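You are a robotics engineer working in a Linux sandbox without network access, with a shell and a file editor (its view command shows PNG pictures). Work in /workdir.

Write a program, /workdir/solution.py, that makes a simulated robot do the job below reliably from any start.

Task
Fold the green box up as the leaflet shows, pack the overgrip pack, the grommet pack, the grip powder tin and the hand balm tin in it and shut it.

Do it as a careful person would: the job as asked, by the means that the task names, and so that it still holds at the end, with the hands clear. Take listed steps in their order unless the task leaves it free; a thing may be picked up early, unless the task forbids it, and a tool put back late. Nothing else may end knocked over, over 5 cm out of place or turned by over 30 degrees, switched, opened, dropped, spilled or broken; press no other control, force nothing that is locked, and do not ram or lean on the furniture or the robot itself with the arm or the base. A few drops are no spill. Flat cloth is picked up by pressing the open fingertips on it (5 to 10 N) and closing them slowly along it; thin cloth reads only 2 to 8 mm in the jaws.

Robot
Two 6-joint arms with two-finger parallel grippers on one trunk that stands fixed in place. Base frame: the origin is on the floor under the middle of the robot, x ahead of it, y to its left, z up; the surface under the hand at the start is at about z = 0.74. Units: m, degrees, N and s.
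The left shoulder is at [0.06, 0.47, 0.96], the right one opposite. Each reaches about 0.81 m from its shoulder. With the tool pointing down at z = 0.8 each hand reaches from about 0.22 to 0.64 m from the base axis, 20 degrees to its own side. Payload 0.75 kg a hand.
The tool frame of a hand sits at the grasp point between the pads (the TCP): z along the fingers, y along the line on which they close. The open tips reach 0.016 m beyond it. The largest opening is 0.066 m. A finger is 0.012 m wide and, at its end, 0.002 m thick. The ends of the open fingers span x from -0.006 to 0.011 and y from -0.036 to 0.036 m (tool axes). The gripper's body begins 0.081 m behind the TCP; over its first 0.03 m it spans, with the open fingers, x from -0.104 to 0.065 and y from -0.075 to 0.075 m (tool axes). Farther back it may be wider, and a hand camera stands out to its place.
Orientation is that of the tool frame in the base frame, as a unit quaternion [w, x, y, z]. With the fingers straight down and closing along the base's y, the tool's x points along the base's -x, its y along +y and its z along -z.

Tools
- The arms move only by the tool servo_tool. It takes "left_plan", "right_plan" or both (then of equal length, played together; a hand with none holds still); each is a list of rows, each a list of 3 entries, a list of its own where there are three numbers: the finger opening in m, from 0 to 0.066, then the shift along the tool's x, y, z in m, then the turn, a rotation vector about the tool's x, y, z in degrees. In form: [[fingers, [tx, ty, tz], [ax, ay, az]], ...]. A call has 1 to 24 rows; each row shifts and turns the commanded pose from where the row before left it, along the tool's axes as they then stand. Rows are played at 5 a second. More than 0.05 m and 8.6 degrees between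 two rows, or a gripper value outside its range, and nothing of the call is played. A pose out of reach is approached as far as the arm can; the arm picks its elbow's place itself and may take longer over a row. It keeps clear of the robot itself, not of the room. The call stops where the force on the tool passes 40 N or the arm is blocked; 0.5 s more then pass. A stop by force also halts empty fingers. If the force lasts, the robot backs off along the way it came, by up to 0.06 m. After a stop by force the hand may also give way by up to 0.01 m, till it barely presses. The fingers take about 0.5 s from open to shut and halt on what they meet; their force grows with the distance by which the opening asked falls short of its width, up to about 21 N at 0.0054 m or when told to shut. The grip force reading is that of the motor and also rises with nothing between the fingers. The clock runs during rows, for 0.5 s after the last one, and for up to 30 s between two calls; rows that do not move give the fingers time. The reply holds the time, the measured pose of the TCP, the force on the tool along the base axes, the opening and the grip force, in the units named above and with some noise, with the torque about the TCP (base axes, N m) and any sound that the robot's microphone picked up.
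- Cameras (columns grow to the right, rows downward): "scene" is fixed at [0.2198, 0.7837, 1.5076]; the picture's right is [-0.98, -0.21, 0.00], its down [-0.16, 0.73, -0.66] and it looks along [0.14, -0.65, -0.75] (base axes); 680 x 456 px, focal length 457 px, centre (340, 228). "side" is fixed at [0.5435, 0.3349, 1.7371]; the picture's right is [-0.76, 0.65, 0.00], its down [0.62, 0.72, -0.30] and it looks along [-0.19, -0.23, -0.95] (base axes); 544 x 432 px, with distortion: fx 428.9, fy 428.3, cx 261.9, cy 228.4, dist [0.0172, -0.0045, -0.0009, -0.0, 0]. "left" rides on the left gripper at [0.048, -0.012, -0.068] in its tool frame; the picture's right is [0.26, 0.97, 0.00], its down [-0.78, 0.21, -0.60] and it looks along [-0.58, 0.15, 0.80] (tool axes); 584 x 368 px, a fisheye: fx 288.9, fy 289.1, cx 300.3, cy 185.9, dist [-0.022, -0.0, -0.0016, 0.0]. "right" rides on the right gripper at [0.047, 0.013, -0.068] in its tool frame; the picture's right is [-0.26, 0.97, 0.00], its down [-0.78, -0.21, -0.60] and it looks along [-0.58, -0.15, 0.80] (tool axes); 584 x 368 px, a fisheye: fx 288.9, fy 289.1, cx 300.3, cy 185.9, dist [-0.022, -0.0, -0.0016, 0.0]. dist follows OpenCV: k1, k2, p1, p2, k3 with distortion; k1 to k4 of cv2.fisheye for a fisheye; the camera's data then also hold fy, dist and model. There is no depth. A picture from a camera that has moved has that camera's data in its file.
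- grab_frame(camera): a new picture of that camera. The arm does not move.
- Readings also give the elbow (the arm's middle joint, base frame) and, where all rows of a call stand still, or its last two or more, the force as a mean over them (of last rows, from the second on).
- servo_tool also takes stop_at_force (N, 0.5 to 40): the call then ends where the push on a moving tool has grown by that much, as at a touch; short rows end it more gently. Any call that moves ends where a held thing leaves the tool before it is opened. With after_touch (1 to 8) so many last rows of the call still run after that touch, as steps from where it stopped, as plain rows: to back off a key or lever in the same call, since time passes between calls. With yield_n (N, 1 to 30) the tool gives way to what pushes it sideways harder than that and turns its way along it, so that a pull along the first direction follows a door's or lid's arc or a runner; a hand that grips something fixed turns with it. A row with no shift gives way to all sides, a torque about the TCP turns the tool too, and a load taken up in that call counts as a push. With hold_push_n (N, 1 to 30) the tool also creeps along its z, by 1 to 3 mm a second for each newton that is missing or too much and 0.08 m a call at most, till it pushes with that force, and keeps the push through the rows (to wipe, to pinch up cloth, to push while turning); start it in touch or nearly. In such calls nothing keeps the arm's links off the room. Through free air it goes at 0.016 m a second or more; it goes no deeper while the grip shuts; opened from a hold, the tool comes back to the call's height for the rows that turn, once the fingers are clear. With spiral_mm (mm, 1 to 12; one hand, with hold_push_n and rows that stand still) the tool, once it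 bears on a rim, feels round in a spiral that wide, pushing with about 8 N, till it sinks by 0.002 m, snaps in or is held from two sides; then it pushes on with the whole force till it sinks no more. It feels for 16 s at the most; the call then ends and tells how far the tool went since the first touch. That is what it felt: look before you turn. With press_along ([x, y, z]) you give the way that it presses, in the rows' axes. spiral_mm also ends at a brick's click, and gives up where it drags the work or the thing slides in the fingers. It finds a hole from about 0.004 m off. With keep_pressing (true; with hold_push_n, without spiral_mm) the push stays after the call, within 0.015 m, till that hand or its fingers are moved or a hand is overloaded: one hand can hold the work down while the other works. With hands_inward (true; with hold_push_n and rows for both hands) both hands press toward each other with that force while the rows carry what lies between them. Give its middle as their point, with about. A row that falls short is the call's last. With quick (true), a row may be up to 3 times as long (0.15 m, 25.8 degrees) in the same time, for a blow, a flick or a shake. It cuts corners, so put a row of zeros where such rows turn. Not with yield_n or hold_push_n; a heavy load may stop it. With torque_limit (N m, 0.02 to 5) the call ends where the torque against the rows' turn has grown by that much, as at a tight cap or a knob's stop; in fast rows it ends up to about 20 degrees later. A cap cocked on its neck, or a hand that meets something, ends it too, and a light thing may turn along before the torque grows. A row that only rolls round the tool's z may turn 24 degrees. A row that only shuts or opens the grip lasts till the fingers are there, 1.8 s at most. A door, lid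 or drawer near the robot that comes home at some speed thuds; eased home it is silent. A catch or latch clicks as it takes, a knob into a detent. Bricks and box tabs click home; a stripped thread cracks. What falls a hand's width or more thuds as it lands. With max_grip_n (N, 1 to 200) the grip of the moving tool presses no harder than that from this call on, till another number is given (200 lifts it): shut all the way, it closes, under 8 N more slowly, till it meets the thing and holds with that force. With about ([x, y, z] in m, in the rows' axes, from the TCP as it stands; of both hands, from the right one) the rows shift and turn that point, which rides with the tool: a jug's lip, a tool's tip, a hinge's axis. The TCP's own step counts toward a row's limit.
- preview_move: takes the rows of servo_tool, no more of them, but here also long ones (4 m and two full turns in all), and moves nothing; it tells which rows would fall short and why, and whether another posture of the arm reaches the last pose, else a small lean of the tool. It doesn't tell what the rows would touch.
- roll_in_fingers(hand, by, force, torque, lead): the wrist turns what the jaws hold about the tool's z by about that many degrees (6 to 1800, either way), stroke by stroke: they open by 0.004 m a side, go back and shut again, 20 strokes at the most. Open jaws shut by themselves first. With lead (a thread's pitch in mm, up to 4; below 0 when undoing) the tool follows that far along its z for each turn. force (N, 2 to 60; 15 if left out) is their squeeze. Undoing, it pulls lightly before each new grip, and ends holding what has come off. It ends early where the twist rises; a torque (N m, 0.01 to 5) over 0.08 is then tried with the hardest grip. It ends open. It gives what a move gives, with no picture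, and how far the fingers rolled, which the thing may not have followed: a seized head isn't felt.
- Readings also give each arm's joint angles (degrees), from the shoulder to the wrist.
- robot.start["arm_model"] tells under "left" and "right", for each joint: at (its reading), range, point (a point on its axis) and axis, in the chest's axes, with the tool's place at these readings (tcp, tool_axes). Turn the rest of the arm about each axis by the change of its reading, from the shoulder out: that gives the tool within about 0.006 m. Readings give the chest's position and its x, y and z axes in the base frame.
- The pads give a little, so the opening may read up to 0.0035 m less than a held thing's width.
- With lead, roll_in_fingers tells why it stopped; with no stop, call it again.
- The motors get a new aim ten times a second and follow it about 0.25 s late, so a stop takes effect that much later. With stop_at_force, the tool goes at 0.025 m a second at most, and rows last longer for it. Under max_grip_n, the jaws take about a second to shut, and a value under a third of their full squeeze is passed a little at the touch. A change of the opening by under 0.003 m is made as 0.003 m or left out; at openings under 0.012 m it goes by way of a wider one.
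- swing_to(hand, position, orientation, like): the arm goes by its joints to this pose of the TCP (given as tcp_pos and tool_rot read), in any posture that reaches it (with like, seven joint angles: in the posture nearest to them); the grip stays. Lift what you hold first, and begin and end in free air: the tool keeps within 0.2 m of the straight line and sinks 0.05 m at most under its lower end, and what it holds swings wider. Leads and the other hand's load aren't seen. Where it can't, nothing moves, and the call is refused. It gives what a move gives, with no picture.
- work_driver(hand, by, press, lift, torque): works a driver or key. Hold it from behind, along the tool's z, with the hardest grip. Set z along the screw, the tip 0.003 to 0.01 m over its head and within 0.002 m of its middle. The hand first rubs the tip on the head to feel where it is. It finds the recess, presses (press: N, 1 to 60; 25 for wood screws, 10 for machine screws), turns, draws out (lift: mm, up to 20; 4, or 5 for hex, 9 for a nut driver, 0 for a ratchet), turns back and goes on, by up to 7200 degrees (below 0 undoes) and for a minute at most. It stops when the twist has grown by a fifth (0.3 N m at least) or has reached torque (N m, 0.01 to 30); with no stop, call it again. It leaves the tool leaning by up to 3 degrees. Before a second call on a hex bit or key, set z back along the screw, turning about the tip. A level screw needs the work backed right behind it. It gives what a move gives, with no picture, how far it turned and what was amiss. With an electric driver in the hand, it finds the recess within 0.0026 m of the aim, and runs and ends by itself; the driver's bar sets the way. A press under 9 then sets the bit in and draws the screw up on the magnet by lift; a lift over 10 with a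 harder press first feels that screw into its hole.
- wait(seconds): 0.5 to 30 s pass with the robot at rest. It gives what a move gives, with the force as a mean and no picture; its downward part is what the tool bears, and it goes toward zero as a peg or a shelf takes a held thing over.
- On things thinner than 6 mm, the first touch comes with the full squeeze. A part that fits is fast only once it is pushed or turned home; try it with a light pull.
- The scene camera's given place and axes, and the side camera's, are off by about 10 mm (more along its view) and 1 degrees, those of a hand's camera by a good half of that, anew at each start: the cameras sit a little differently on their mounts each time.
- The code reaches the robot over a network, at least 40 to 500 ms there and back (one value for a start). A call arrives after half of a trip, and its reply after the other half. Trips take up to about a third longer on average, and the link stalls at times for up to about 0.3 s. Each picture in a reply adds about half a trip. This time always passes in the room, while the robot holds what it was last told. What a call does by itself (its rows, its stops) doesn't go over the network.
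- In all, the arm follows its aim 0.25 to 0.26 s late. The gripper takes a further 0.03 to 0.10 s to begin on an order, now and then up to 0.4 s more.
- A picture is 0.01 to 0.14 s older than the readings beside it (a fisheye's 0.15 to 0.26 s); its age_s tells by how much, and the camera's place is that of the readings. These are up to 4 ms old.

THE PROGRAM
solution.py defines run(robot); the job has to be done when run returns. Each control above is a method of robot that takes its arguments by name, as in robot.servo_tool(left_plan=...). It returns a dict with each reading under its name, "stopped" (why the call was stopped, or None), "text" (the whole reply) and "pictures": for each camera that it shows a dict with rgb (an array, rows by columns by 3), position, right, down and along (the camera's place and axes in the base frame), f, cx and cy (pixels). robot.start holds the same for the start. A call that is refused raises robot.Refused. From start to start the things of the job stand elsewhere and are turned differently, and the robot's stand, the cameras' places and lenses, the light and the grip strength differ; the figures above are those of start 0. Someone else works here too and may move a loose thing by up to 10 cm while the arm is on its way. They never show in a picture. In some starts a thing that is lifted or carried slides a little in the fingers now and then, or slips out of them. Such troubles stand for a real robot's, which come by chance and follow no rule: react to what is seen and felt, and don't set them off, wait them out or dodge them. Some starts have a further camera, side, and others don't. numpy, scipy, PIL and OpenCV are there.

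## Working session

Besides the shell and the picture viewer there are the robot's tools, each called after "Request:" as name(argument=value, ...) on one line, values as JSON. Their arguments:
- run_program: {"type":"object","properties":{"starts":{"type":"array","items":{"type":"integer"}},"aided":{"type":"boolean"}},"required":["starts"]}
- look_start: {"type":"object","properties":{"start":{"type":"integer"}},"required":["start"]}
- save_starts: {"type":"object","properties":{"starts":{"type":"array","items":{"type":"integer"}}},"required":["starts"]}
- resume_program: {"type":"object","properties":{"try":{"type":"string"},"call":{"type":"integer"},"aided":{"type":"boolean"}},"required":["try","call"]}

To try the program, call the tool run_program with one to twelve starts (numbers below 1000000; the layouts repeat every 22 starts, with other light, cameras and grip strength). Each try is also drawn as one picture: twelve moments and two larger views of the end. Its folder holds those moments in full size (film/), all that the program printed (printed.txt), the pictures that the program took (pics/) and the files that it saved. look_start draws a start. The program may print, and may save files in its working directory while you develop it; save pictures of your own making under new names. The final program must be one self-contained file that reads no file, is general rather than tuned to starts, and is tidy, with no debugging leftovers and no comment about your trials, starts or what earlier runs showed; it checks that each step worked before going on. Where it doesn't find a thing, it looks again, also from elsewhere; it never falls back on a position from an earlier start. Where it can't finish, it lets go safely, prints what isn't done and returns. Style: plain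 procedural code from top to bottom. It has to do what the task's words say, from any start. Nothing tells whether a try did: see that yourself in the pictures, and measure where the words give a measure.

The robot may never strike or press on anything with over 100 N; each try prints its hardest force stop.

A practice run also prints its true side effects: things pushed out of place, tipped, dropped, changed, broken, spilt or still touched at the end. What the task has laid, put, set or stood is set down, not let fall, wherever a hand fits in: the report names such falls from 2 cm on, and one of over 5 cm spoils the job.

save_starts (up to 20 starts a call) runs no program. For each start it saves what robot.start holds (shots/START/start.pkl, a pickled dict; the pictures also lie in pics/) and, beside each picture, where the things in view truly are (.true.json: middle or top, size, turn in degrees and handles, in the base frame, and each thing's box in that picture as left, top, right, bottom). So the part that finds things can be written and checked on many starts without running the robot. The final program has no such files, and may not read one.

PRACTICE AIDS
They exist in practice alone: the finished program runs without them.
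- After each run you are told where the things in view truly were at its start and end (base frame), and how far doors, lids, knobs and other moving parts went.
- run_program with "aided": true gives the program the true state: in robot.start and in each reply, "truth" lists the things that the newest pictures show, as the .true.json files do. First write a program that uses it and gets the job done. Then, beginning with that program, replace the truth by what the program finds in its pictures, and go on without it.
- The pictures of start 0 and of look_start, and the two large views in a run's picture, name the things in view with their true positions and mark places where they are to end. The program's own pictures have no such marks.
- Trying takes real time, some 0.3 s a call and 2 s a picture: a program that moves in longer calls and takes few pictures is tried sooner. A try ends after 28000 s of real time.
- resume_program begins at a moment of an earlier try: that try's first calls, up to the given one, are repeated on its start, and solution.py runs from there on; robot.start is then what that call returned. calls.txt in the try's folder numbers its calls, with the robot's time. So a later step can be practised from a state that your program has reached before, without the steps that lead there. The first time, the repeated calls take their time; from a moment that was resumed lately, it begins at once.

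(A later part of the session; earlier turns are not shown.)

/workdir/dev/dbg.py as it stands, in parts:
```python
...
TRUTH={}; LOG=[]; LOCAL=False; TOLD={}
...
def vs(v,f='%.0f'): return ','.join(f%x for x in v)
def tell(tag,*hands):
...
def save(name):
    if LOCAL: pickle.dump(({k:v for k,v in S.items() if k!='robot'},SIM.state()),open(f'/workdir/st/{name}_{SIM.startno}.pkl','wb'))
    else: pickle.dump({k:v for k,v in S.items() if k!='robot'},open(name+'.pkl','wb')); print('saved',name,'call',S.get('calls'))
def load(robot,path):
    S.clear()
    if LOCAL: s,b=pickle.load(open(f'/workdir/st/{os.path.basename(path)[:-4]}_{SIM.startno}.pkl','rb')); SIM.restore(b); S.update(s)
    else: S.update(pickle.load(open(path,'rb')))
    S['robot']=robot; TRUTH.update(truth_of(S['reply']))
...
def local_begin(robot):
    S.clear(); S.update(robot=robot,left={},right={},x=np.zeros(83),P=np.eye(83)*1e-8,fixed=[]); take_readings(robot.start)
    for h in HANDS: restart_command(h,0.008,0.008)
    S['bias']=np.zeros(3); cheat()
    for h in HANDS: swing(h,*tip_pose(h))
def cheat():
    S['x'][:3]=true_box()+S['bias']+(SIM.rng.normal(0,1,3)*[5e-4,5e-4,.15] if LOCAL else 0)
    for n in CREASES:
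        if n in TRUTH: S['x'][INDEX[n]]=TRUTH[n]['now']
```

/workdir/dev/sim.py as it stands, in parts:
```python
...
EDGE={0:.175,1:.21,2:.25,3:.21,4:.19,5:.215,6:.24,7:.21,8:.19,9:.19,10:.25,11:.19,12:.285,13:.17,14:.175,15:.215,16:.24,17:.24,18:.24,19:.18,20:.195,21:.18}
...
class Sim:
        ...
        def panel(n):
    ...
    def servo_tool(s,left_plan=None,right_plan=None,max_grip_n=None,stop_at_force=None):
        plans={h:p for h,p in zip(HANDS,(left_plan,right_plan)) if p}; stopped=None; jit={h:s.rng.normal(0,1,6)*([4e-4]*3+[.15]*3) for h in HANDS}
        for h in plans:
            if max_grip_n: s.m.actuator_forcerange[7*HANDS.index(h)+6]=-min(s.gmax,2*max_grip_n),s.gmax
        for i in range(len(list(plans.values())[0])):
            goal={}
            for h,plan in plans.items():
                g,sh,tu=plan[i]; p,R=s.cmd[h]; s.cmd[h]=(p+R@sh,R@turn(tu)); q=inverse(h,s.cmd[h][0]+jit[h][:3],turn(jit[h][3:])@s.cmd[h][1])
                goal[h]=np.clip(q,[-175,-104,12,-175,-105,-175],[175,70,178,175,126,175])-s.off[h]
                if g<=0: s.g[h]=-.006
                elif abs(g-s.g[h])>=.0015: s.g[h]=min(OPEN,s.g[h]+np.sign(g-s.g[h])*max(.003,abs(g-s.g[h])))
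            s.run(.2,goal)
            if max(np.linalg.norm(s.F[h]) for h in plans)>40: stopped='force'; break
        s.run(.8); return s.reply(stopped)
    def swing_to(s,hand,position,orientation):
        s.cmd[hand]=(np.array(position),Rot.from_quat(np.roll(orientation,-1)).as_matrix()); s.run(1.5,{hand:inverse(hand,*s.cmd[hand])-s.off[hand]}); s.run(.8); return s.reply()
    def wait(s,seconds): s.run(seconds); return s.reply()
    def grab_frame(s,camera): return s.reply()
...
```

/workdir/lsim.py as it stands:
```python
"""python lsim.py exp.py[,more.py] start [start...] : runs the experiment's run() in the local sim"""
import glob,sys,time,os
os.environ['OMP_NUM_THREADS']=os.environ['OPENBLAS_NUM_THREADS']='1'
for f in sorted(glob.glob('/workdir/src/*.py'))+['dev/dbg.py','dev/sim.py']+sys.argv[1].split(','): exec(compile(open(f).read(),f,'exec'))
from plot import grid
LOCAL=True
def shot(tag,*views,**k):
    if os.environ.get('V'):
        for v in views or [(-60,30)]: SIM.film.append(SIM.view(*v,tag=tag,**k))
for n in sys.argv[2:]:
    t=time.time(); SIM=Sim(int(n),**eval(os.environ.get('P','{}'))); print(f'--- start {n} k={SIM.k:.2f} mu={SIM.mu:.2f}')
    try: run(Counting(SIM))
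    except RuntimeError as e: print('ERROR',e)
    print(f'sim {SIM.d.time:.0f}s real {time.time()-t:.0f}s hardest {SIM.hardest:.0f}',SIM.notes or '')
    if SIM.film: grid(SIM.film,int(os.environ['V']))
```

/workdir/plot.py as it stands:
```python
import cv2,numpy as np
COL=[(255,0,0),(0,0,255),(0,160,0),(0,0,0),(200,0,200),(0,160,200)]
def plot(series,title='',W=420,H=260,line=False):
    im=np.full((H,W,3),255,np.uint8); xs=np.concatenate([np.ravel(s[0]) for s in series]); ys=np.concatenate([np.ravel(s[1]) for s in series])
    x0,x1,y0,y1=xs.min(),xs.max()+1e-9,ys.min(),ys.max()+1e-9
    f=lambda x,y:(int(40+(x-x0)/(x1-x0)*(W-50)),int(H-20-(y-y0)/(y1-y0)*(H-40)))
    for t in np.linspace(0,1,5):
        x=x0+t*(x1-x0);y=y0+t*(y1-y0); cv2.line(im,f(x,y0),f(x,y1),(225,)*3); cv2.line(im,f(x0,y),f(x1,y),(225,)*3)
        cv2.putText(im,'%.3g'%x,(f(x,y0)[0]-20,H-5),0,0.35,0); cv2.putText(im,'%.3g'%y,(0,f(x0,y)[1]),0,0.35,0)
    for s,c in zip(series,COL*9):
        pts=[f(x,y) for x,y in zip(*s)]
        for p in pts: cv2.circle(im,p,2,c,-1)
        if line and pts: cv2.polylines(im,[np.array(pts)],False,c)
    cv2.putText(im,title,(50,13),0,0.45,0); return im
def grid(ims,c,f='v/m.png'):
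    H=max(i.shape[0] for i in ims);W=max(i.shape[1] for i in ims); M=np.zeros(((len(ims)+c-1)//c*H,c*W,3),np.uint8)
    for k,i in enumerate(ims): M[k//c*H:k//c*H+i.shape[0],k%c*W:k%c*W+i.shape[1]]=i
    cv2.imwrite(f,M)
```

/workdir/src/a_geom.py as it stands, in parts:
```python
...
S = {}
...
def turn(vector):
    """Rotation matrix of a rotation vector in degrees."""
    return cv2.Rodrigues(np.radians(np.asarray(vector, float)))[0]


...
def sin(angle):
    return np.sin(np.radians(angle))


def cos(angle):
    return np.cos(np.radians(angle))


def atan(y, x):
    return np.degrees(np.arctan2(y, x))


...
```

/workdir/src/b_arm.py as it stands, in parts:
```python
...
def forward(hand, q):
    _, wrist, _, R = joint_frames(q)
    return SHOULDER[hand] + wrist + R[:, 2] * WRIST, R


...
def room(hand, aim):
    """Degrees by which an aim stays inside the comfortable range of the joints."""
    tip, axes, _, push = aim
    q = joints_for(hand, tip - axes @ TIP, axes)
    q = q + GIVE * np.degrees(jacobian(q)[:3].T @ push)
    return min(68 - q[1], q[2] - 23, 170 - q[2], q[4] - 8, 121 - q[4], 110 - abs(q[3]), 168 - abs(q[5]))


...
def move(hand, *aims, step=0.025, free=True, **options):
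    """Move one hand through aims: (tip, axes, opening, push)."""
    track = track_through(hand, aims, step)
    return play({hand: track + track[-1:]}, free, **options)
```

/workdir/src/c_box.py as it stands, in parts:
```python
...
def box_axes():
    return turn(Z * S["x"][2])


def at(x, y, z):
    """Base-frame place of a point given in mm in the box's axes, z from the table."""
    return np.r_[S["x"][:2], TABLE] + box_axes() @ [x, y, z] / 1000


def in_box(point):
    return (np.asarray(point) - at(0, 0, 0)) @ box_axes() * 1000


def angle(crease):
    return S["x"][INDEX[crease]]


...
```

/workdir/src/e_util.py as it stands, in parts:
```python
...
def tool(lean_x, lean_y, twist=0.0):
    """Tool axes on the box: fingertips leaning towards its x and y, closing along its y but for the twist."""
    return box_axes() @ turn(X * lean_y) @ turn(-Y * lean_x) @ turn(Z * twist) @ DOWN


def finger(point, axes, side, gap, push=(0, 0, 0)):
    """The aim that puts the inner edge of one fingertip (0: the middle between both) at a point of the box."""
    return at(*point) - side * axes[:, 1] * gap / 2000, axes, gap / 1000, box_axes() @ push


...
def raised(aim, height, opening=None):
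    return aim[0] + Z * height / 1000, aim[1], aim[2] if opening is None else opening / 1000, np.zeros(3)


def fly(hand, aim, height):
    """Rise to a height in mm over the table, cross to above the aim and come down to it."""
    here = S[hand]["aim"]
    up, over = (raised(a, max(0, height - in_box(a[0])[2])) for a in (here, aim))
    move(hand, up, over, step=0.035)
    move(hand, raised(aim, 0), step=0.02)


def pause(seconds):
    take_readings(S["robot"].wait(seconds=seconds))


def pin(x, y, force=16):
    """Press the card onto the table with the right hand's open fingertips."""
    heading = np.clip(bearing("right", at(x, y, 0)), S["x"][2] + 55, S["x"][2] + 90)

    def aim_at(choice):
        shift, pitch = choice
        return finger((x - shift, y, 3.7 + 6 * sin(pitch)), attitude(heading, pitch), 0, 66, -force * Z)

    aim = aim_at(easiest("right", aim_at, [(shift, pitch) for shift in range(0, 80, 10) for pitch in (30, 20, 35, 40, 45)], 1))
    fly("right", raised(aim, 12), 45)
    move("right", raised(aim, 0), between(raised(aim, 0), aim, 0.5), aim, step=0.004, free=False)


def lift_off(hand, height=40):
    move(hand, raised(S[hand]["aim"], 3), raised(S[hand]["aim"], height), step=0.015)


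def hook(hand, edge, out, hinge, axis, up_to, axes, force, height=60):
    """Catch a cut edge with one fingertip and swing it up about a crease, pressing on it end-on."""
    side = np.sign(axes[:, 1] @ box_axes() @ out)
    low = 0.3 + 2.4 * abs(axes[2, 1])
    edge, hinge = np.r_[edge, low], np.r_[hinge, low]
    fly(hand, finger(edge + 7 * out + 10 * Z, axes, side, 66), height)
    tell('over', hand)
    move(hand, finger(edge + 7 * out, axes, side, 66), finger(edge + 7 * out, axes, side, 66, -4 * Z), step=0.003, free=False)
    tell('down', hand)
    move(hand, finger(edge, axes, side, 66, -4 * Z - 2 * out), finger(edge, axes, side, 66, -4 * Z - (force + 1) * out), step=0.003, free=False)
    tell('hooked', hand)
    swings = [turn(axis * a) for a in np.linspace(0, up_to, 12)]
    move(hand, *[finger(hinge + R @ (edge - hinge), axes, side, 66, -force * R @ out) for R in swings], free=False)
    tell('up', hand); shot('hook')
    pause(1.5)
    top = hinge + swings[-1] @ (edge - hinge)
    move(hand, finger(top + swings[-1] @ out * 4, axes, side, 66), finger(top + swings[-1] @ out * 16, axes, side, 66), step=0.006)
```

```bash
cd /workdir && cat > dev/r3.py <<'E'
def look(*a,**k):
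    if not LOCAL: S['robot'].grab_frame(camera='left')
    cheat()
def pry(root,out,length,twist,up_to,force=22,back=5,lean=0):
    base=tool(0,0,twist); side=np.sign(base[:,1]@box_axes()@out); axis=box_axes()@np.cross(out,Z); base=base@turn(Y*lean)
    def aim_at(a,gap,f): return finger(np.r_[root,3+2.4*sin(max(a,0))+4.8*abs(sin(lean))]-back*out,turn(axis*a)@base,-side,gap,-f*Z)
    g0=min(66,length+back+6); a0=-atan(2.7,length+back)
    fly('left',raised(aim_at(a0,g0,0),8),60)
    move('left',aim_at(a0,g0,0),aim_at(a0,g0,force/2),aim_at(a0,g0,force),step=.003,free=False); tell('down','left')
    move('left',aim_at(a0,length+back,force),aim_at(a0,length,force),free=False); tell(f'shut {S["left"]["opening"]*1000:.1f}','left')
    for a in range(10,up_to+1,10):
        g=length-3*(a>15)
        move('left',aim_at(a-5,g,force),aim_at(a,g,force),free=False); tell(f'{a} {S["left"]["opening"]*1000:.1f}','left')
        if S['reply']['left_finger_force']<1.5: break
    pause(1); look(); tell('top')
    move('left',aim_at(a,66,0),raised(aim_at(a,66,0),30),step=.01); look(); tell('rest')
def run(robot):
    if LOCAL: local_begin(robot)
    else: load(robot,'/workdir/runs/024_start1/over.pkl'); lift_off('right')
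    move('right',([.3,-.35,.95],))
    pry((86.5,40),X,53.2,-90,40); pry((82.5,217),X,44.7,-90,40); pry((0,272.5),Y,45.1,0,40)
E
python lsim.py dev/r3.py 1; ./mk dev/r3.py
```

```text
--- start 1 k=0.29 mu=0.41
[15] down: x=375 y=30 yaw=4 |l miss -0,2,-0 g62/2 |L1/table:28  
[17] shut 53.8:  |l miss 4,2,-1 g54/2 |L1/RS:5 floor/L-1:17  
[18] 10 53.4: RS=14 |l miss 3,2,-0 g53/1 |L1/RS:5 floor/L-1:17  
[19] top:   
[21] rest: RS=1  
[27] down:  |l miss 0,-0,-0 g56/2 |L1/table:28  
[29] shut 44.9: x=372 |l miss 2,1,-1 g45/1 |L1/RW:3 L-1/Lid:15  
[30] 10 44.5: RW=13 |l miss 1,1,-0 g44/1 |L1/RW:3 L-1/Lid:17  
[31] top:   
[33] rest: RW=1  
[41] down:  |l miss -1,1,-0 g57/0 |L1/table:30  
[42] shut 48.0:  |l miss -1,4,-0 g48/11 |L1/Fl:15 L-1/Lid:31  
[44] 10 47.5: Fl=15 |l miss -1,4,-0 g47/9 |L1/Fl:15 L-1/Lid:29  
[45] 20 40.3: Fl=2 |l miss -1,5,-1 g40/7 |L-1/Lid:25 L-1/Fl:2  
[47] 30 40.0:  |l miss -1,4,-1 g40/8 |L-1/Lid:26  
[48] 40 39.9:  |l miss -1,4,-1 g40/8 |L-1/Lid:23  
[49] top:   
[51] rest:   
sim 51s real 7s hardest 32 
```

Request:
resume_program(try="024_start1", call=43, aided=true)

```text
start 1: the program ran to its end; ended at 125 s after 34 calls; force stops 1, the hardest at 47 N; side effects: none; picture: runs/027_start1/film.png
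truly, at the start (base frame, m): green box middle [0.375, 0.03, 0.741], turned 4.0 degrees; overgrip pack middle [0.418, -0.375, 0.758], turned 148.0 degrees; green box inside top [0.374, 0.032, 0.743], turned 4.0 degrees; grommet pack middle [0.35, -0.332, 0.758], turned 148.0 degrees; grip powder tin middle [0.475, -0.287, 0.758], turned 148.0 degrees; hand balm tin middle [0.407, -0.244, 0.758], turned 148.0 degrees; green box left side middle [0.262, 0.022, 0.741], turned to -0.0 degrees (shut 90.0, open 0.0); green box front wall middle [0.382, -0.073, 0.741], turned to -0.0 degrees (shut 90.0, open 0.0); green box back wall middle [0.367, 0.133, 0.741], turned to -0.0 degrees (shut 90.0, open 0.0); goods board middle [0.415, -0.308, 0.746], turned 148.0 degrees; green box wall top middle [0.384, -0.103, 0.741], turned to -0.0 degrees (shut 90.0, open 0.0); green box left front ear middle [0.269, -0.08, 0.741], turned to -0.0 degrees (shut 90.0, open 0.0); green box right side middle [0.487, 0.038, 0.741], turned to -0.0 degrees (shut 90.0, open 0.0); green box left back ear middle [0.255, 0.125, 0.741], turned to 0.0 degrees (shut 90.0, open 0.0); green box inner wall middle [0.386, -0.132, 0.741], turned to -0.0 degrees (shut 90.0, open 0.0); green box right front ear middle [0.494, -0.064, 0.741], turned to -0.0 degrees (shut 90.0, open 0.0)
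truly, at the end (base frame, m): green box middle [0.364, 0.031, 0.742], turned 6.0 degrees; overgrip pack middle [0.418, -0.375, 0.758], turned 148.0 degrees; green box inside top [0.364, 0.032, 0.743], turned 6.0 degrees; grommet pack middle [0.35, -0.332, 0.758], turned 148.0 degrees; grip powder tin middle [0.475, -0.287, 0.758], turned 148.0 degrees; hand balm tin middle [0.407, -0.244, 0.758], turned 148.0 degrees; green box lid flap middle [0.332, 0.322, 0.749], turned to 20.4 degrees (shut 90.0, open 0.0); green box lid middle [0.342, 0.231, 0.742], turned to -0.0 degrees (shut 90.0, open 0.0); green box right lid wing middle [0.443, 0.245, 0.742], turned to 0.1 degrees (shut 90.0, open 0.0); green box left lid wing middle [0.24, 0.223, 0.742], turned to 0.1 degrees (shut 90.0, open 0.0); green box back wall middle [0.353, 0.133, 0.742], turned to 0.0 degrees (shut 90.0, open 0.0); green box right back ear middle [0.465, 0.145, 0.742], turned to 0.0 degrees (shut 90.0, open 0.0); green box left back ear middle [0.24, 0.12, 0.742], turned to 0.0 degrees (shut 90.0, open 0.0); goods board middle [0.415, -0.308, 0.746], turned 148.0 degrees; green box right side middle [0.477, 0.043, 0.742], turned to 0.1 degrees (shut 90.0, open 0.0); green box left side middle [0.252, 0.018, 0.742], turned to 0.0 degrees (shut 90.0, open 0.0)
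truly, parts that move: green box left side turns from 90 (shut) to 0 (open) degrees: -0 at the start, -0 to -0 on the way, 0 at the end; green box front wall turns from 90 (shut) to 0 (open) degrees: -0 at the start, -0 to 0.1 on the way, 0.1 at the end; green box back wall turns from 90 (shut) to 0 (open) degrees: -0 at the start, -0.1 to -0 on the way, 0 at the end; green box wall top turns from 90 (shut) to 0 (open) degrees: -0 at the start, -0 to -0 on the way, -0 at the end; green box left front ear turns from 90 (shut) to 0 (open) degrees: -0 at the start, -0 to -0 on the way, 0 at the end; green box right side turns from 90 (shut) to 0 (open) degrees: -0 at the start, -0 to 13.3 on the way, 0.1 at the end; green box left back ear turns from 90 (shut) to 0 (open) degrees: 0 at the start, 0 to 0 on the way, 0 at the end; green box inner wall turns from 90 (shut) to 0 (open) degrees: -0 at the start, -0 to -0 on the way, 0 at the end
[84] down: x=374 y=30 yaw=4 |l miss -1,0,2 g65/0 F 5,-6,30  
[85] shut 54.2:  |l miss 2,2,2 g54/5 F 21,-19,10  
[86] 10 53.9: RS=13 |l miss 2,3,2 g54/4 F 18,-17,12  
[88] 20 48.7: RS=0 x=371 |l miss 1,3,1 g49/0 F 15,-17,12  
[90] top:   
[92] rest: x=367  
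[98] down:  |l miss 0,2,2 g55/0 F 2,-1,31  
[99] shut 47.1:  |l miss 3,3,1 g47/9 F 17,-8,12  
[101] 10 46.8: RW=14 |l miss 1,3,1 g47/8 F 16,-8,10  
[102] 20 40.6: RW=0 yaw=6 |l miss 1,3,1 g41/0 F 13,-8,10  
[104] top:   
[106] rest: x=364  
[114] down:  |l miss 0,1,1 g57/0 F 6,-4,31  
[115] shut 48.4: y=32 |l miss 1,5,1 g48/10 F -4,13,36  
[117] 10 47.7: Fl=15 |l miss 0,5,1 g48/8 F -10,15,31  
[118] 20 47.1: Fl=26 |l miss 0,6,2 g47/17 F -11,16,33  
[120] 30 45.0: Fl=36 |l miss 1,6,1 g45/10 F -9,17,32  
[121] 40 41.8: Fl=44 |l miss 1,6,1 g42/4 F -9,17,29  
[123] top:   
[124] rest: Fl=20 stopped in row 2 (left hand): the force on the tool passed its limit at 47 N (the readings are from after the stop); the commanded pose is now the measured one
```

```bash
cd /workdir && cat > dev/r3.py <<'E'
def look(*a,**k):
    if not LOCAL: S['robot'].grab_frame(camera='left')
    cheat()
def pry(root,out,length,twist,up_to,force=20,drift=0.4):
    back=min(12,61.5-length)
    base=tool(0,0,twist); side=np.sign(base[:,1]@box_axes()@out); axis=box_axes()@np.cross(out,Z)
    def aim_at(a,squeeze,f):
        reach,rise=back+length*cos(a)+sin(a),length*sin(a)-2.5
        tilt=atan(rise,reach)
        return finger(np.r_[root,3+2.4*sin(max(tilt,0))]-(back+drift*a)*out,turn(axis*tilt)@base,-side,min(66,np.hypot(reach,rise)-squeeze),-f*(Z+.3*out*(squeeze>0)*(drift>0)))
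    fly('left',raised(aim_at(0,-6,0),8),60)
    move('left',aim_at(0,-6,0),aim_at(0,-6,force/2),aim_at(0,-6,force),step=.003,free=False); tell('down','left')
    move('left',aim_at(0,0,force),aim_at(0,5,force),free=False); tell(f'shut {S["left"]["opening"]*1000:.1f}','left')
    for a in range(10,up_to+1,10):
        move('left',aim_at(a-5,5,force),aim_at(a,5,force),free=False); tell(f'{a} {S["left"]["opening"]*1000:.1f} {S["left"]["aim"][2]*1000:.1f}','left')
        if S['reply']['left_finger_force']<1.5: break
    pause(1)
    move('left',aim_at(a,5,0),aim_at(a,-10,0),raised(aim_at(a,-10,0),30),step=.01); look(); tell('rest')
def run(robot):
    if LOCAL: local_begin(robot)
    else: load(robot,'/workdir/runs/024_start1/over.pkl'); lift_off('right')
    move('right',([.3,-.35,.95],))
    pry((86.5,40),X,53.2,-90,40); pry((82.5,217),X,44.7,-90,40); pry((-82.5,217),-X,44.7,-90,40,drift=0); pry((0,272.5),Y,45.1,0,40)
E
python lsim.py dev/r3.py 1; ./mk dev/r3.py
```

```text
--- start 1 k=0.29 mu=0.41
[15] down: x=375 y=30 yaw=4 |l miss -0,2,-0 g65/2 |L1/table:25  
[17] shut 57.1: x=372 |l miss 1,2,-1 g57/2 |L1/table:4 L1/RS:3 floor/L-1:14  
[18] 10 56.5 56.2: RS=8 x=366 |l miss -0,2,-1 g57/0 |L1/RS:4 floor/L-1:17  
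[21] rest: RS=-0  
[27] down:  |l miss -0,2,-0 g62/2 |L1/table:26  
[29] shut 52.1: x=364 y=28 |l miss -1,2,-1 g52/1 |L1/table:8 L-1/Lid:9  
[30] 10 51.6 51.4: RW=8 x=358 |l miss -2,2,-1 g52/0 |L1/RW:3 L-1/Lid:18  
[33] rest: RW=-0  
[39] down:  |l miss 0,0,0 g61/8 |L-1/platform:43 !!{'left finger-1/platform': (61.7)} force 
[40] shut 51.2:  |l miss 0,0,0 g51/2 |L-1/LW:61 !!{'left finger-1/platform': (41.2)} force 
[41] 10 50.5 51.4:  |l miss 0,0,0 g50/5 |L1/Lid:80 force 
[42] 20 49.1 50.8:  |l miss 0,0,0 g49/10 |L1/Lid:87 force 
[43] 30 48.3 49.9:  |l miss 0,0,0 g48/13 |L1/Lid:88 force 
[44] 40 44.8 48.7:  |l miss 0,0,0 g45/15 |L1/Lid:85 force 
[46] rest:  force 
[53] down:  |l miss -5,6,-0 g63/2 |L-1/Lid:35  
[54] shut 51.5: x=361 y=25 |l miss -3,2,-0 g51/3 |L1/Fl:1 L-1/Lid:24  
[56] 10 51.1 51.8: Fl=10 y=23 |l miss -2,4,-0 g51/4 |L1/Fl:3 L-1/Lid:32  
[57] 20 49.9 51.2: Fl=3 y=21 |l miss -1,5,-0 g50/9 |L-1/Lid:28  
[59] 30 47.0 50.3:  |l miss -1,4,-1 g47/8 |L-1/Lid:24  
[60] 40 46.5 49.1:  |l miss -0,5,-1 g47/10 |L-1/Lid:26  
[63] rest: y=19  
sim 63s real 12s hardest 93 
```

Request:
resume_program(try="024_start1", call=43, aided=true)

```text
start 1: the program ran to its end; ended at 136 s after 39 calls; force stops 0; side effects: none; picture: runs/028_start1/film.png
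truly, at the start (base frame, m): green box middle [0.375, 0.03, 0.741], turned 4.0 degrees; overgrip pack middle [0.418, -0.375, 0.758], turned 148.0 degrees; green box inside top [0.374, 0.032, 0.743], turned 4.0 degrees; grommet pack middle [0.35, -0.332, 0.758], turned 148.0 degrees; grip powder tin middle [0.475, -0.287, 0.758], turned 148.0 degrees; hand balm tin middle [0.407, -0.244, 0.758], turned 148.0 degrees; green box left side middle [0.262, 0.022, 0.741], turned to -0.0 degrees (shut 90.0, open 0.0); green box front wall middle [0.382, -0.073, 0.741], turned to -0.0 degrees (shut 90.0, open 0.0); green box back wall middle [0.367, 0.133, 0.741], turned to -0.0 degrees (shut 90.0, open 0.0); goods board middle [0.415, -0.308, 0.746], turned 148.0 degrees; green box wall top middle [0.384, -0.103, 0.741], turned to -0.0 degrees (shut 90.0, open 0.0); green box left front ear middle [0.269, -0.08, 0.741], turned to -0.0 degrees (shut 90.0, open 0.0); green box right side middle [0.487, 0.038, 0.741], turned to -0.0 degrees (shut 90.0, open 0.0); green box left back ear middle [0.255, 0.125, 0.741], turned to 0.0 degrees (shut 90.0, open 0.0); green box inner wall middle [0.386, -0.132, 0.741], turned to -0.0 degrees (shut 90.0, open 0.0); green box right front ear middle [0.494, -0.064, 0.741], turned to -0.0 degrees (shut 90.0, open 0.0)
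truly, at the end (base frame, m): green box middle [0.351, 0.009, 0.742], turned 5.0 degrees; overgrip pack middle [0.418, -0.384, 0.758], turned 147.0 degrees; green box inside top [0.351, 0.01, 0.743], turned 5.0 degrees; grommet pack middle [0.351, -0.341, 0.758], turned 147.0 degrees; grip powder tin middle [0.477, -0.297, 0.758], turned 147.0 degrees; hand balm tin middle [0.409, -0.254, 0.758], turned 147.0 degrees; green box lid flap middle [0.325, 0.301, 0.748], turned to 17.7 degrees (shut 90.0, open 0.0); green box lid middle [0.333, 0.209, 0.741], turned to 0.0 degrees (shut 90.0, open 0.0); green box left lid wing middle [0.231, 0.203, 0.742], turned to 0.1 degrees (shut 90.0, open 0.0); green box right lid wing middle [0.435, 0.222, 0.742], turned to 0.1 degrees (shut 90.0, open 0.0); green box back wall middle [0.342, 0.112, 0.742], turned to -0.0 degrees (shut 90.0, open 0.0); green box left back ear middle [0.23, 0.101, 0.742], turned to 0.0 degrees (shut 90.0, open 0.0); green box right back ear middle [0.455, 0.121, 0.742], turned to 0.0 degrees (shut 90.0, open 0.0); goods board middle [0.416, -0.318, 0.746], turned 147.0 degrees; green box inner wall middle [0.366, -0.153, 0.742], turned to 0.0 degrees (shut 90.0, open 0.0); green box left side middle [0.238, -0.001, 0.742], turned to 0.0 degrees (shut 90.0, open 0.0)
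truly, parts that move: green box left side turns from 90 (shut) to 0 (open) degrees: -0 at the start, -0 to -0 on the way, 0 at the end; green box front wall turns from 90 (shut) to 0 (open) degrees: -0 at the start, -0 to 0.1 on the way, 0 at the end; green box back wall turns from 90 (shut) to 0 (open) degrees: -0 at the start, -0.1 to -0 on the way, -0 at the end; green box wall top turns from 90 (shut) to 0 (open) degrees: -0 at the start, -0 to -0 on the way, -0 at the end; green box left front ear turns from 90 (shut) to 0 (open) degrees: -0 at the start, -0 to -0 on the way, 0 at the end; green box right side turns from 90 (shut) to 0 (open) degrees: -0 at the start, -0 to 9.2 on the way, 0.1 at the end; green box left back ear turns from 90 (shut) to 0 (open) degrees: 0 at the start, 0 to 0 on the way, 0 at the end; green box inner wall turns from 90 (shut) to 0 (open) degrees: -0 at the start, -0 to -0 on the way, 0 at the end
[84] down: x=375 y=30 yaw=4 |l miss -1,1,2 g66/0 F 10,-8,26  
[85] shut 57.7: x=370 |l miss -0,2,1 g58/5 F 23,-17,12  
[86] 10 57.3 56.2: RS=9 x=366 |l miss -1,2,1 g57/4 F 21,-15,12  
[88] 20 54.9 55.7: RS=0 x=362 |l miss -2,2,1 g55/0 F 17,-14,12  
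[92] rest: x=359  
[98] down:  |l miss -1,2,1 g62/0 F 4,-3,30  
[99] shut 53.0: x=354 y=28 |l miss -2,2,1 g53/5 F 16,-6,10  
[100] 10 52.7 51.4: RW=9 x=349 |l miss -3,2,1 g53/4 F 17,-7,12  
[101] 20 49.9 50.8: RW=0 x=347 |l miss -3,2,1 g50/0 F 17,-7,11  
[105] rest: x=345 y=26  
[110] down:  |l miss 0,0,0 g63/0 F 9,-10,-4  
[111] shut 59.5:  |l miss 0,0,0 g60/0 F 5,-8,-5  
[113] 10 51.5 51.4:  |l miss 0,0,0 g52/0 F 3,-4,1  
[118] rest:   
[125] down:  |l miss -3,1,1 g65/0 F 2,-1,34  
[127] shut 55.2: x=347 y=23 |l miss -2,-0,1 g55/10 F -9,14,22  
[128] 10 54.9 51.8: Fl=10 y=21 |l miss -1,2,1 g55/8 F -12,18,29  
[129] 20 54.2 51.2: Fl=20 y=19 |l miss -0,3,1 g54/6 F -10,20,27  
[131] 30 53.3 50.3: Fl=31 x=349 y=17 |l miss 0,5,2 g53/6 F -9,22,30  
[132] 40 52.1 49.1: Fl=41 y=14 |l miss 1,5,2 g52/8 F -10,23,30  
[136] rest: Fl=18 x=351 y=9
```

```bash
cd /workdir
python - <<'E'
s=open('src/e_util.py').read()
s=s[:s.index("def pin(")]+s[s.index("def lift_off("):s.index("def hook(")]
open('src/e_util.py','w').write(s)
E
cat > src/f_fold.py <<'E'
# ---------------------------------------------------------------- folding

FLANK = {-1: "left", 1: "right"}

# Where the fingers straddle each small panel: a point on its crease, its way out and its length.
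STRADDLE = {"lid flap": ((0, 272.5), Y, 45.1)}
for sx, flank in FLANK.items():
    STRADDLE[flank + " back ear"] = ((111 * sx, 73.3), Y, 59.9)
    STRADDLE[flank + " front ear"] = ((108 * sx, -73.3), -Y, 59.9)
    STRADDLE[flank + " side"] = ((86.5 * sx, 0), sx * X, 53.2)
    STRADDLE[flank + " lid wing"] = ((82.5 * sx, 217), sx * X, 44.7)


def straddle(crease, back, tilt, gap, force=0):
    """The aim with one fingertip on the card behind a crease and the other out beyond the panel."""
    root, out, _ = STRADDLE[crease]
    axes = tool(0, 0, -90 * abs(out[0]))
    side = np.sign(axes[:, 1] @ box_axes() @ out)
    axes = turn(box_axes() @ np.cross(out, Z) * tilt) @ axes
    return finger(np.r_[root, 3 + 2.4 * sin(max(tilt, 0))] - back * out, axes, -side, min(66, gap), -force * Z)


def grip_force(hand):
    return S["reply"][hand + "_finger_force"]


def pry(crease):
    """Pin the card with one finger, press the other on a panel's edge and rock the hand to raise it."""
    length, rest = STRADDLE[crease][2], max(0, angle(crease))
    back = min(12, 62.5 - length * cos(rest))
    span = back + length * cos(rest)
    force = 18 if "ear" in crease else 23
    fly("left", raised(straddle(crease, back, -1.8, span + 6), 8), 65)
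    move("left", *[straddle(crease, back, -1.8, span + 6, f) for f in (0, force / 2, force)], step=0.003, free=False)
    gap = span - 3
    move("left", straddle(crease, back, -1.8, span, force), straddle(crease, back, -1.8, gap, force), free=False)
    tell(f'shut {S["left"]["opening"]*1000:.1f}/{gap:.1f}', 'left')
    for tilt in (4, 8, 12, 25, 42):
        if grip_force("left") < 8 and tilt > 4 and gap - 3 > span - back - 2:
            gap -= 3
        if room("left", straddle(crease, back, tilt, gap, force)) < 0:
            break
        move("left", straddle(crease, back, tilt, gap, force), step=0.002, free=False)
        tell(f' {tilt} {S["left"]["opening"]*1000:.1f}/{gap:.1f}', 'left')
    pause(3)
    move("left", raised(S["left"]["aim"], 0), raised(S["left"]["aim"], 4, 66), raised(S["left"]["aim"], 20, 66), step=0.006)


def upright(crease):
    """Pin the card with one finger and draw a half-raised panel up against it with the other."""
    fly("left", raised(straddle(crease, 6, 0, 66), 8), 65)
    move("left", straddle(crease, 6, 0, 66), straddle(crease, 6, 0, 66, 16), step=0.003, free=False)
    move("left", straddle(crease, 6, 0, 30, 16), straddle(crease, 4, 11, 5, 12), step=0.002, free=False)
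    tell('upright', 'left')
    pause(4)


def let_go(crease):
    move("left", raised(straddle(crease, 5, 5, 30), 3), raised(straddle(crease, 8, 0, 60), 15), raised(straddle(crease, 8, 0, 60), 65), step=0.012)


def fold(crease):
    """Crease a small panel as far as it goes."""
    for _ in range(6):
        if angle(crease) > (16 if "ear" in crease else 26):
            return upright(crease)
        pry(crease)
        look(); tell('rest')
    raise RuntimeError(f"the {crease} does not come up")


def by_ear(sx, side_angle, gap, force=0):
    """The aim that pinches a back ear, square to its side, while that side stands at an angle."""
    axes = tool(sx * (min(side_angle, 42) - 8), 0)
    pinch = np.array([86.5 * sx, 73.3, 1.5]) + turn(-Y * sx * side_angle) @ [14 * sx, 0, 47]
    return finger(pinch + axes[:, 2] @ box_axes() * 6, axes, 0, gap, -force * Z)


def take_ear(sx):
    move("left", raised(S["left"]["aim"], 2, 10), by_ear(sx, 0, 10), by_ear(sx, 0, 0), step=0.008, free=False)
    tell('pinched', 'left')


def drag(hand, pose):
    """Slide the box, held by one hand, to another place on the table."""
    tip, axes, opening, push = S[hand]["aim"]
    grip, own, start, aims = in_box(tip), box_axes().T @ axes, S["x"][:3].copy(), []
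    for t in np.linspace(0.2, 1, 5):
        S["x"][:3] = start + t * (pose - start)
        aims.append((at(*grip), box_axes() @ own, opening, push))
    move(hand, *aims, step=0.008, free=False)


def raise_side(sx):
    """Swing a side up by its pinched back ear, bearing down so that the floor stays on the table."""
    for a0 in (0, 28, 56):
        move("left", *[by_ear(sx, a, 0, 7) for a in np.linspace(a0, a0 + 28, 6)], free=False)
        tell(f'side {a0+28}', 'left')
    pause(4); shot('side')
    move("left", *[by_ear(sx, a, 0) for a in (84, 70, 60, 50)], by_ear(sx, 50, 60), step=0.005, free=False)
    lift_off("left", 55)


E
cat > dev/y1.py <<'E'
def look(*a,**k):
    if not LOCAL: S['robot'].grab_frame(camera='side' if 'side' in S['fixed'] else 'scene')
    cheat()
def pose_for(front,least):
    t=TRUTH['goods board']; R=turn(Z*t['yaw']); e=EDGE[SIM.startno%22] if LOCAL else S['edge']
    pts=np.array([t['centre']+R@[a,b,0] for a in np.linspace(-.075,.075,9) for b in np.linspace(-.12,.12,13)])
    for cy in np.arange(least,.4,.005):
        yaw=-8; cx=max(.38,e+.12)
        b=(pts-[cx,cy,0])@turn(Z*yaw)*1000
        if not((abs(b[:,0])<100)&(b[:,1]>-front)).any(): return np.array([cx,cy,yaw])+S['bias']
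def first():
    move('right',([.3,-.35,.98],))
    fold('right back ear'); take_ear(1); drag('left',pose_for(215,.2)); move('left',by_ear(1,0,60)); lift_off('left'); look(); tell('drag'); save('A')
def flat():
    for n in('right lid wing','left lid wing','lid flap','right front ear','left front ear'):
        print(n); fold(n); let_go(n); look(); tell('rest')
    save('flat')
def sides():
    for sx in(-1,1):
        fold(FLANK[sx]+' back ear'); take_ear(sx); raise_side(sx); look(); tell('rest')
    shot('end'); save('sides')
def run(robot):
    local_begin(robot); first(); flat(); sides()
E
V=3 python lsim.py dev/y1.py 0
```

```text
--- start 0 k=0.31 mu=0.33
[16] shut 61.2/59.5: x=350 y=233 yaw=-27 |l miss -1,2,-1 g61/7 |L1/RBE:8 L-1/RS:23  
[18]  4 60.9/59.5: RBE=6 |l miss -1,2,-1 g61/6 |L1/RBE:7 L-1/RS:16  
[19]  8 60.7/59.5: RBE=11 |l miss -1,2,-1 g61/5 |L1/RBE:7 L-1/RS:15  
[20]  12 60.3/59.5: RBE=15 |l miss -1,2,-1 g60/3 |L1/RBE:7 L-1/RS:21  
[22]  25 59.8/59.5: RBE=28 |l miss -0,2,-1 g60/1 |L1/RBE:8 L-1/RS:25  
[24]  42 58.8/59.5: RBE=46 |l miss -0,2,-1 g59/3 |L1/RBE:7 L-1/RS:24  
[29] rest: RBE=21  
[39] upright: RBE=93 |l miss -1,1,-1 g6/2 |L1/RBE:5 L-1/RS:22 L-1/RBE:10  
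[46] pinched: F=3 T=2 I=1 B=-4 Lid=-3 LFE=2 RBE=82 x=346 y=238 tilt=8 |l miss 1,0,-1 g3/19 |L1/RBE:20 L-1/RBE:19  
[51] drag: F=0 T=-0 I=-0 B=-0 Lid=0 LFE=-0 RBE=52 x=367 y=184 yaw=-13 tilt=0  
right lid wing
[60] shut 55.0/53.7: RW=1 |l miss 1,1,-0 g55/5 |L1/RW:7 L-1/Lid:19  
[61]  4 54.8/53.7: RW=9 |l miss 0,1,-0 g55/4 |L1/RW:7 L-1/Lid:18  
[63]  8 49.8/50.7: RW=0 |l miss 1,1,-1 g50/4 |L-1/Lid:18  
[64]  12 46.8/47.7:  |l miss 0,0,-1 g47/4 |L-1/Lid:20  
[66]  25 43.3/44.7:  |l miss 0,1,-1 g43/5 |L-1/Lid:18  
[71] rest: x=366  
[77] shut 58.0/53.7:  |l miss 0,0,0 g58/5 |L-1/Lid:75 force 
[78]  4 57.5/53.7: RW=4 |l miss 0,0,0 g58/15 |L1/RW:15 L-1/Lid:59 force 
[79]  8 57.1/53.7: RW=8 |l miss 0,0,0 g57/13 |L1/RW:18 L-1/Lid:32 force 
[81]  12 53.7/53.7: RW=15 x=361 y=185 |l miss -5,0,-1 g54/0 |L1/RW:8 L-1/Lid:35  
[82]  25 51.8/50.7: RW=32 |l miss -4,0,-1 g52/4 |L1/RW:15 L-1/Lid:30  
[87] rest: RW=12  
[94] shut 57.7/52.8:  |l miss 0,0,0 g58/8 |L1/RW:5 L-1/Lid:74 force 
[95]  4 56.4/52.8: RW=16 |l miss 0,0,0 g56/14 |L1/RW:17 L-1/Lid:55 force 
[96]  8 55.4/52.8: RW=21 x=360 |l miss 0,0,0 g55/10 |L1/RW:16 L-1/Lid:32 force 
[98]  12 52.8/52.8: RW=29 x=349 y=183 |l miss 0,0,0 g53/0 |L1/RW:7 L-1/Lid:38 force 
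[99]  25 50.9/49.8: RW=39 x=346 |l miss 0,0,0 g51/4 |L1/RW:13 L-1/Lid:40 force 
[104] rest: RW=17  
[111] shut 56.0/51.8: RW=18 |l miss 0,0,0 g56/5 |L1/RW:1 L-1/Lid:70 force 
[112]  4 53.5/51.8: RW=27 |l miss 0,0,0 g54/7 |L1/RW:6 L-1/Lid:65 force 
[113]  8 52.7/48.8: RW=32 |l miss 0,0,0 g53/4 |L1/RW:7 L-1/Lid:40 force 
[114]  12 44.1/45.8: RW=53 |l miss 0,0,0 g44/3 |L1/RW:4 L-1/Lid:46 force 
[119] rest: RW=26 x=334 y=189 yaw=-10  
[129] upright: RW=90 x=330 |l miss 0,1,-0 g7/7 |L1/RW:9 L-1/Lid:12 L-1/RW:6  
[135] rest: RW=50 x=322 y=191  
left lid wing
[143] shut 52.8/53.7:  |l miss 0,0,0 g53/4 |L1/Lid:47 force 
[144]  4 52.6/53.7: LW=3 |l miss 0,0,0 g53/4 |L1/Lid:58 L-1/LW:3 force 
[145]  8 52.5/50.7: LW=7 |l miss 0,0,0 g53/5 |L1/Lid:64 L-1/LW:5 force 
[146]  12 52.2/47.7: LW=10 |l miss 0,0,0 g52/9 |L1/Lid:67 L-1/LW:22 force 
[147]  25 51.2/47.7: LW=15 x=324 |l miss 0,0,0 g51/16 |L1/Lid:61 L-1/LW:32 force 
[148]  42 50.7/47.7: LW=19 x=326 |l miss 0,0,0 g51/15 |L1/Lid:49 L-1/LW:30 force 
[152] rest: x=330 force 
[159] shut 54.6/51.4: LW=4 |l miss 0,0,0 g55/12 |L1/Lid:52 L-1/LW:18 force 
[160]  4 54.4/51.4: LW=8 |l miss 0,0,0 g54/12 |L1/Lid:57 L-1/LW:20 force 
[161]  8 54.2/51.4: LW=10 |l miss 0,0,0 g54/11 |L1/Lid:64 L-1/LW:22 force 
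[162]  12 54.0/51.4: LW=15 x=332 |l miss 0,0,0 g54/10 |L1/Lid:61 L-1/LW:23 force 
[163]  25 53.7/51.4: LW=19 x=334 |l miss 0,0,0 g54/9 |L1/Lid:57 L-1/LW:24 force 
[164]  42 53.3/51.4: LW=25 x=337 yaw=-9 |l miss 0,0,0 g53/7 |L1/Lid:48 L-1/LW:22 force 
[168] rest: x=340 force 
[175] shut 53.2/49.8: LW=9 |l miss 0,0,0 g53/13 |L1/Lid:55 L-1/LW:20 force 
[176]  4 53.0/49.8: LW=10 |l miss 0,0,0 g53/12 |L1/Lid:56 L-1/LW:21 force 
[177]  8 52.7/49.8: LW=14 |l miss 0,0,0 g53/12 |L1/Lid:61 L-1/LW:23 force 
[178]  12 52.5/49.8: LW=17 x=344 |l miss 0,0,0 g53/11 |L1/Lid:58 L-1/LW:24 force 
[179]  25 52.3/49.8: LW=22 x=346 |l miss 0,0,0 g52/10 |L1/Lid:50 L-1/LW:23 force 
[180]  42 51.9/49.8: LW=27 x=349 |l miss 0,0,0 g52/8 |L1/Lid:37 L-1/LW:20 force 
[184] rest: LW=17 x=355 force 
[191] shut 54.1/51.7: LW=10 |l miss -3,-0,-0 g54/10 |L1/Lid:40 L-1/LW:14  
[192]  4 53.9/51.7: LW=14 |l miss 0,0,0 g54/9 |L1/Lid:43 L-1/LW:15 force 
[193]  8 53.6/51.7: LW=18 |l miss 0,0,0 g54/8 |L1/Lid:48 L-1/LW:16 force 
[194]  12 53.5/48.7: LW=20 |l miss 0,0,0 g53/7 |L1/Lid:52 L-1/LW:19 force 
[195]  25 51.9/45.7: LW=24 x=359 |l miss 0,0,0 g52/14 |L1/Lid:52 L-1/LW:29 force 
[196]  42 47.3/45.7: LW=27 x=365 |l miss 0,0,0 g47/8 |L1/Lid:35 L-1/LW:20 force 
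[201] rest: LW=9 x=368  
[208] shut 55.4/53.1:  |l miss -2,-0,-0 g55/9 |L1/Lid:48 L-1/LW:14  
[209]  4 54.7/53.1: LW=18 |l miss -2,-0,-0 g55/6 |L1/Lid:33 L-1/LW:10  
[210]  8 52.3/50.1: LW=24 |l miss 0,0,0 g52/8 |L1/Lid:37 L-1/LW:16 force 
[211]  12 52.1/50.1: LW=25 |l miss 0,0,0 g52/8 |L1/Lid:52 L-1/LW:21 force 
[212]  25 51.6/47.1: LW=30 |l miss 0,0,0 g52/6 |L1/Lid:43 L-1/LW:20 force 
[213]  42 49.5/44.1: LW=34 x=372 |l miss 0,0,0 g49/11 |L1/Lid:34 L-1/LW:24 force 
[218] rest: LW=13 x=376  
[225] shut 53.3/52.5:  |l miss -3,-0,-1 g53/3 |L1/Lid:42 L-1/LW:7  
[226]  4 53.2/52.5: LW=18 |l miss 0,0,0 g53/3 |L1/Lid:39 L-1/LW:8 force 
[227]  8 52.9/49.5: LW=21 |l miss 0,0,0 g53/2 |L1/Lid:55 L-1/LW:11 force 
[228]  12 51.8/46.5: LW=27 x=377 |l miss 0,0,0 g52/12 |L1/Lid:51 L-1/LW:24 force 
[229]  25 49.8/46.5: LW=31 x=379 |l miss 0,0,0 g50/16 |L1/Lid:48 L-1/LW:32 force 
[230]  42 49.0/46.5: LW=36 x=382 |l miss 0,0,0 g49/13 |L1/Lid:43 L-1/LW:30 force 
[234] rest: x=385 force 
ERROR the left lid wing does not come up
sim 234s real 43s hardest 75 
```

```bash
cd /workdir && python - <<'E'
s=open('dev/sim.py').read()
s=s.replace("""stopped='force'; break
""","""
                stopped='force'
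                for h in plans: q=np.degrees(s.d.qpos[s.qa[h]:s.qa[h]+6]); s.qc[h]=q; s.cmd[h]=forward(h,q+s.off[h])
                break
""")
open('dev/sim.py','w').write(s)
s=open('src/f_fold.py').read()
s=s.replace('''raised(S["left"]["aim"], 2, 10), by_ear(sx, 0, 10), by_ear(sx, 0, 0), step=0.008, free=False)''','''raised(straddle(ear, 5, 5, 45), 3), raised(straddle(ear, 5, 0, 45), 33), step=0.01)
    move("left", by_ear(sx, 0, 20), by_ear(sx, 0, 0), step=0.004, free=False)''').replace("def take_ear(sx):\n","def take_ear(sx):\n    ear = FLANK[sx] + \" back ear\"\n")
open('src/f_fold.py','w').write(s)
E
cat > /tmp/d.py <<'E'
def run(robot):
    local_begin(robot); first()
    pry('right lid wing'); look()
    old=SIM.watch
    def w(): old(); print(vs(SIM.F['left']),vs(S['left']['lead']),end=' | ')
    SIM.watch=w
    pry('right lid wing')
E
python lsim.py dev/y1.py,/tmp/d.py 0 | tail -n +8 | cut -c1-1500 | head -9
```

```text
[29] rest: RBE=21  
[39] upright: RBE=93 |l miss -1,1,-1 g6/2 |L1/RBE:5 L-1/RS:22 L-1/RBE:10  
[48] pinched: RBE=61 x=340 y=207 |l miss 0,-2,3 g7/19 |L1/RBE:18 L-1/RBE:20  
[53] drag: RBE=52 x=377 y=171 yaw=-8  
[62] shut 55.7/53.7: RW=2 |l miss 0,0,-0 g56/8 |L1/RW:9 L-1/Lid:20  
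[63]  4 55.4/53.7: RW=9 |l miss 0,0,-0 g55/7 |L1/RW:9 L-1/Lid:20  
[64]  8 49.9/50.7: RW=0 x=375 |l miss 1,-0,-1 g50/3 |L-1/Lid:19  
[66]  12 46.8/47.7:  |l miss 1,0,-1 g47/4 |L-1/Lid:19  
[67]  25 43.2/44.7:  |l miss 0,-0,-1 g43/6 |L-1/Lid:25  
```

```bash
cd /workdir && python - <<'E'
s=open('src/f_fold.py').read()
a=s.index("def by_ear("); b=s.index("def drag(")
s=s[:a]+'''def by_ear(sx, side_angle, gap, force=0):
    """The aim that pinches a back ear, square to its side, while that side stands at an angle."""
    axes = tool(sx * (min(side_angle, 42) - 8), 0)
    pinch = np.array([86.5 * sx, 73.3, 1.5]) + turn(-Y * sx * side_angle) @ [14 * sx, 0, 36]
    return finger(pinch + axes[:, 2] @ box_axes() * 8, axes, 0, gap, -force * Z)


def take_ear(sx):
    ear = FLANK[sx] + " back ear"
    tip, axes, _, push = by_ear(sx, 0, 0)
    move("left", raised(straddle(ear, 5, 5, 50), 1), raised(straddle(ear, 5, 0, 50), 20), step=0.01)
    move("left", *[(tip + box_axes()[:, 1] * y, axes, gap) for y, gap in ((0.026, 0.04), (0.026, 0.02), (0.002, 0.0), (0, 0.0))],
         step=0.006, free=False)
    tell('pinched', 'left')


'''+s[b:]
open('src/f_fold.py','w').write(s)
E
cat > /tmp/d.py <<'E'
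def run(robot):
    local_begin(robot); first(); sides()
E
V=3 python lsim.py dev/y1.py,/tmp/d.py 0 | tail -n +8 | grep -v '\]  [0-9]'| cut -c1-250
```

```text
[29] rest: RBE=21  
[39] upright: RBE=93 |l miss -1,1,-1 g6/2 |L1/RBE:5 L-1/RS:22 L-1/RBE:10  
[48] pinched: RBE=89 x=353 |l miss 1,-1,6 g3/19 |L1/RBE:17 L-1/RBE:12  
[53] drag: RBE=52 x=373 y=182 yaw=-11  
[61] shut 61.9/59.5:  |l miss -3,1,-1 g62/9 |LBE/L1:12 L-1/LS:31  
[74] rest: LBE=21 y=183  
[84] upright: LBE=95 x=374 |l miss -0,3,-0 g5/1 |LBE/L1:4 L-1/LS:18 LBE/L-1:7  
[93] pinched: LBE=90 |l miss 0,-1,0 g3/19 |LBE/L1:20 LBE/L-1:20  
[95] side 28: LS=7 x=385 y=181 |l miss -2,-1,-3 g2/19 |LBE/L1:22 LBE/L-1:25  
[97] side 56: LS=3 x=403 y=179 |l miss -2,1,-4 g3/19 |LBE/L1:20 LBE/L-1:20  
[99] side 84: LS=0 x=414 y=175 |l miss -1,-1,-2 g3/19 |LBE/L1:19 LBE/L-1:20  
[108] rest: LBE=53 x=394 y=169 yaw=-8 !!{'board/inner wall': 0}  
[118] upright: RBE=95 |l miss -0,3,-1 g6/5 |L1/RBE:9 L-1/RS:18 !!{'board/inner wall': (1.7)}  
[127] pinched: RBE=90 x=395 |l miss 0,1,1 g3/19 |board/I:2 L1/RBE:20 L-1/RBE:18 !!{'board/inner wall': (2.5)}  
[129] side 28: RS=6 x=377 y=172 |l miss -5,1,-8 g3/19 |L1/RBE:20 L-1/RBE:20 !!{'board/inner wall': (2.7)}  
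[131] side 56: RS=4 x=361 |l miss -4,0,-5 g3/19 |L1/RBE:20 L-1/RBE:20  
[133] side 84: RS=0 x=350 y=174 |l miss -1,0,-4 g3/19 |L1/RBE:18 L-1/RBE:19  
[142] rest: RBE=54 x=379 yaw=-12  
sim 142s real 30s hardest 35 
```

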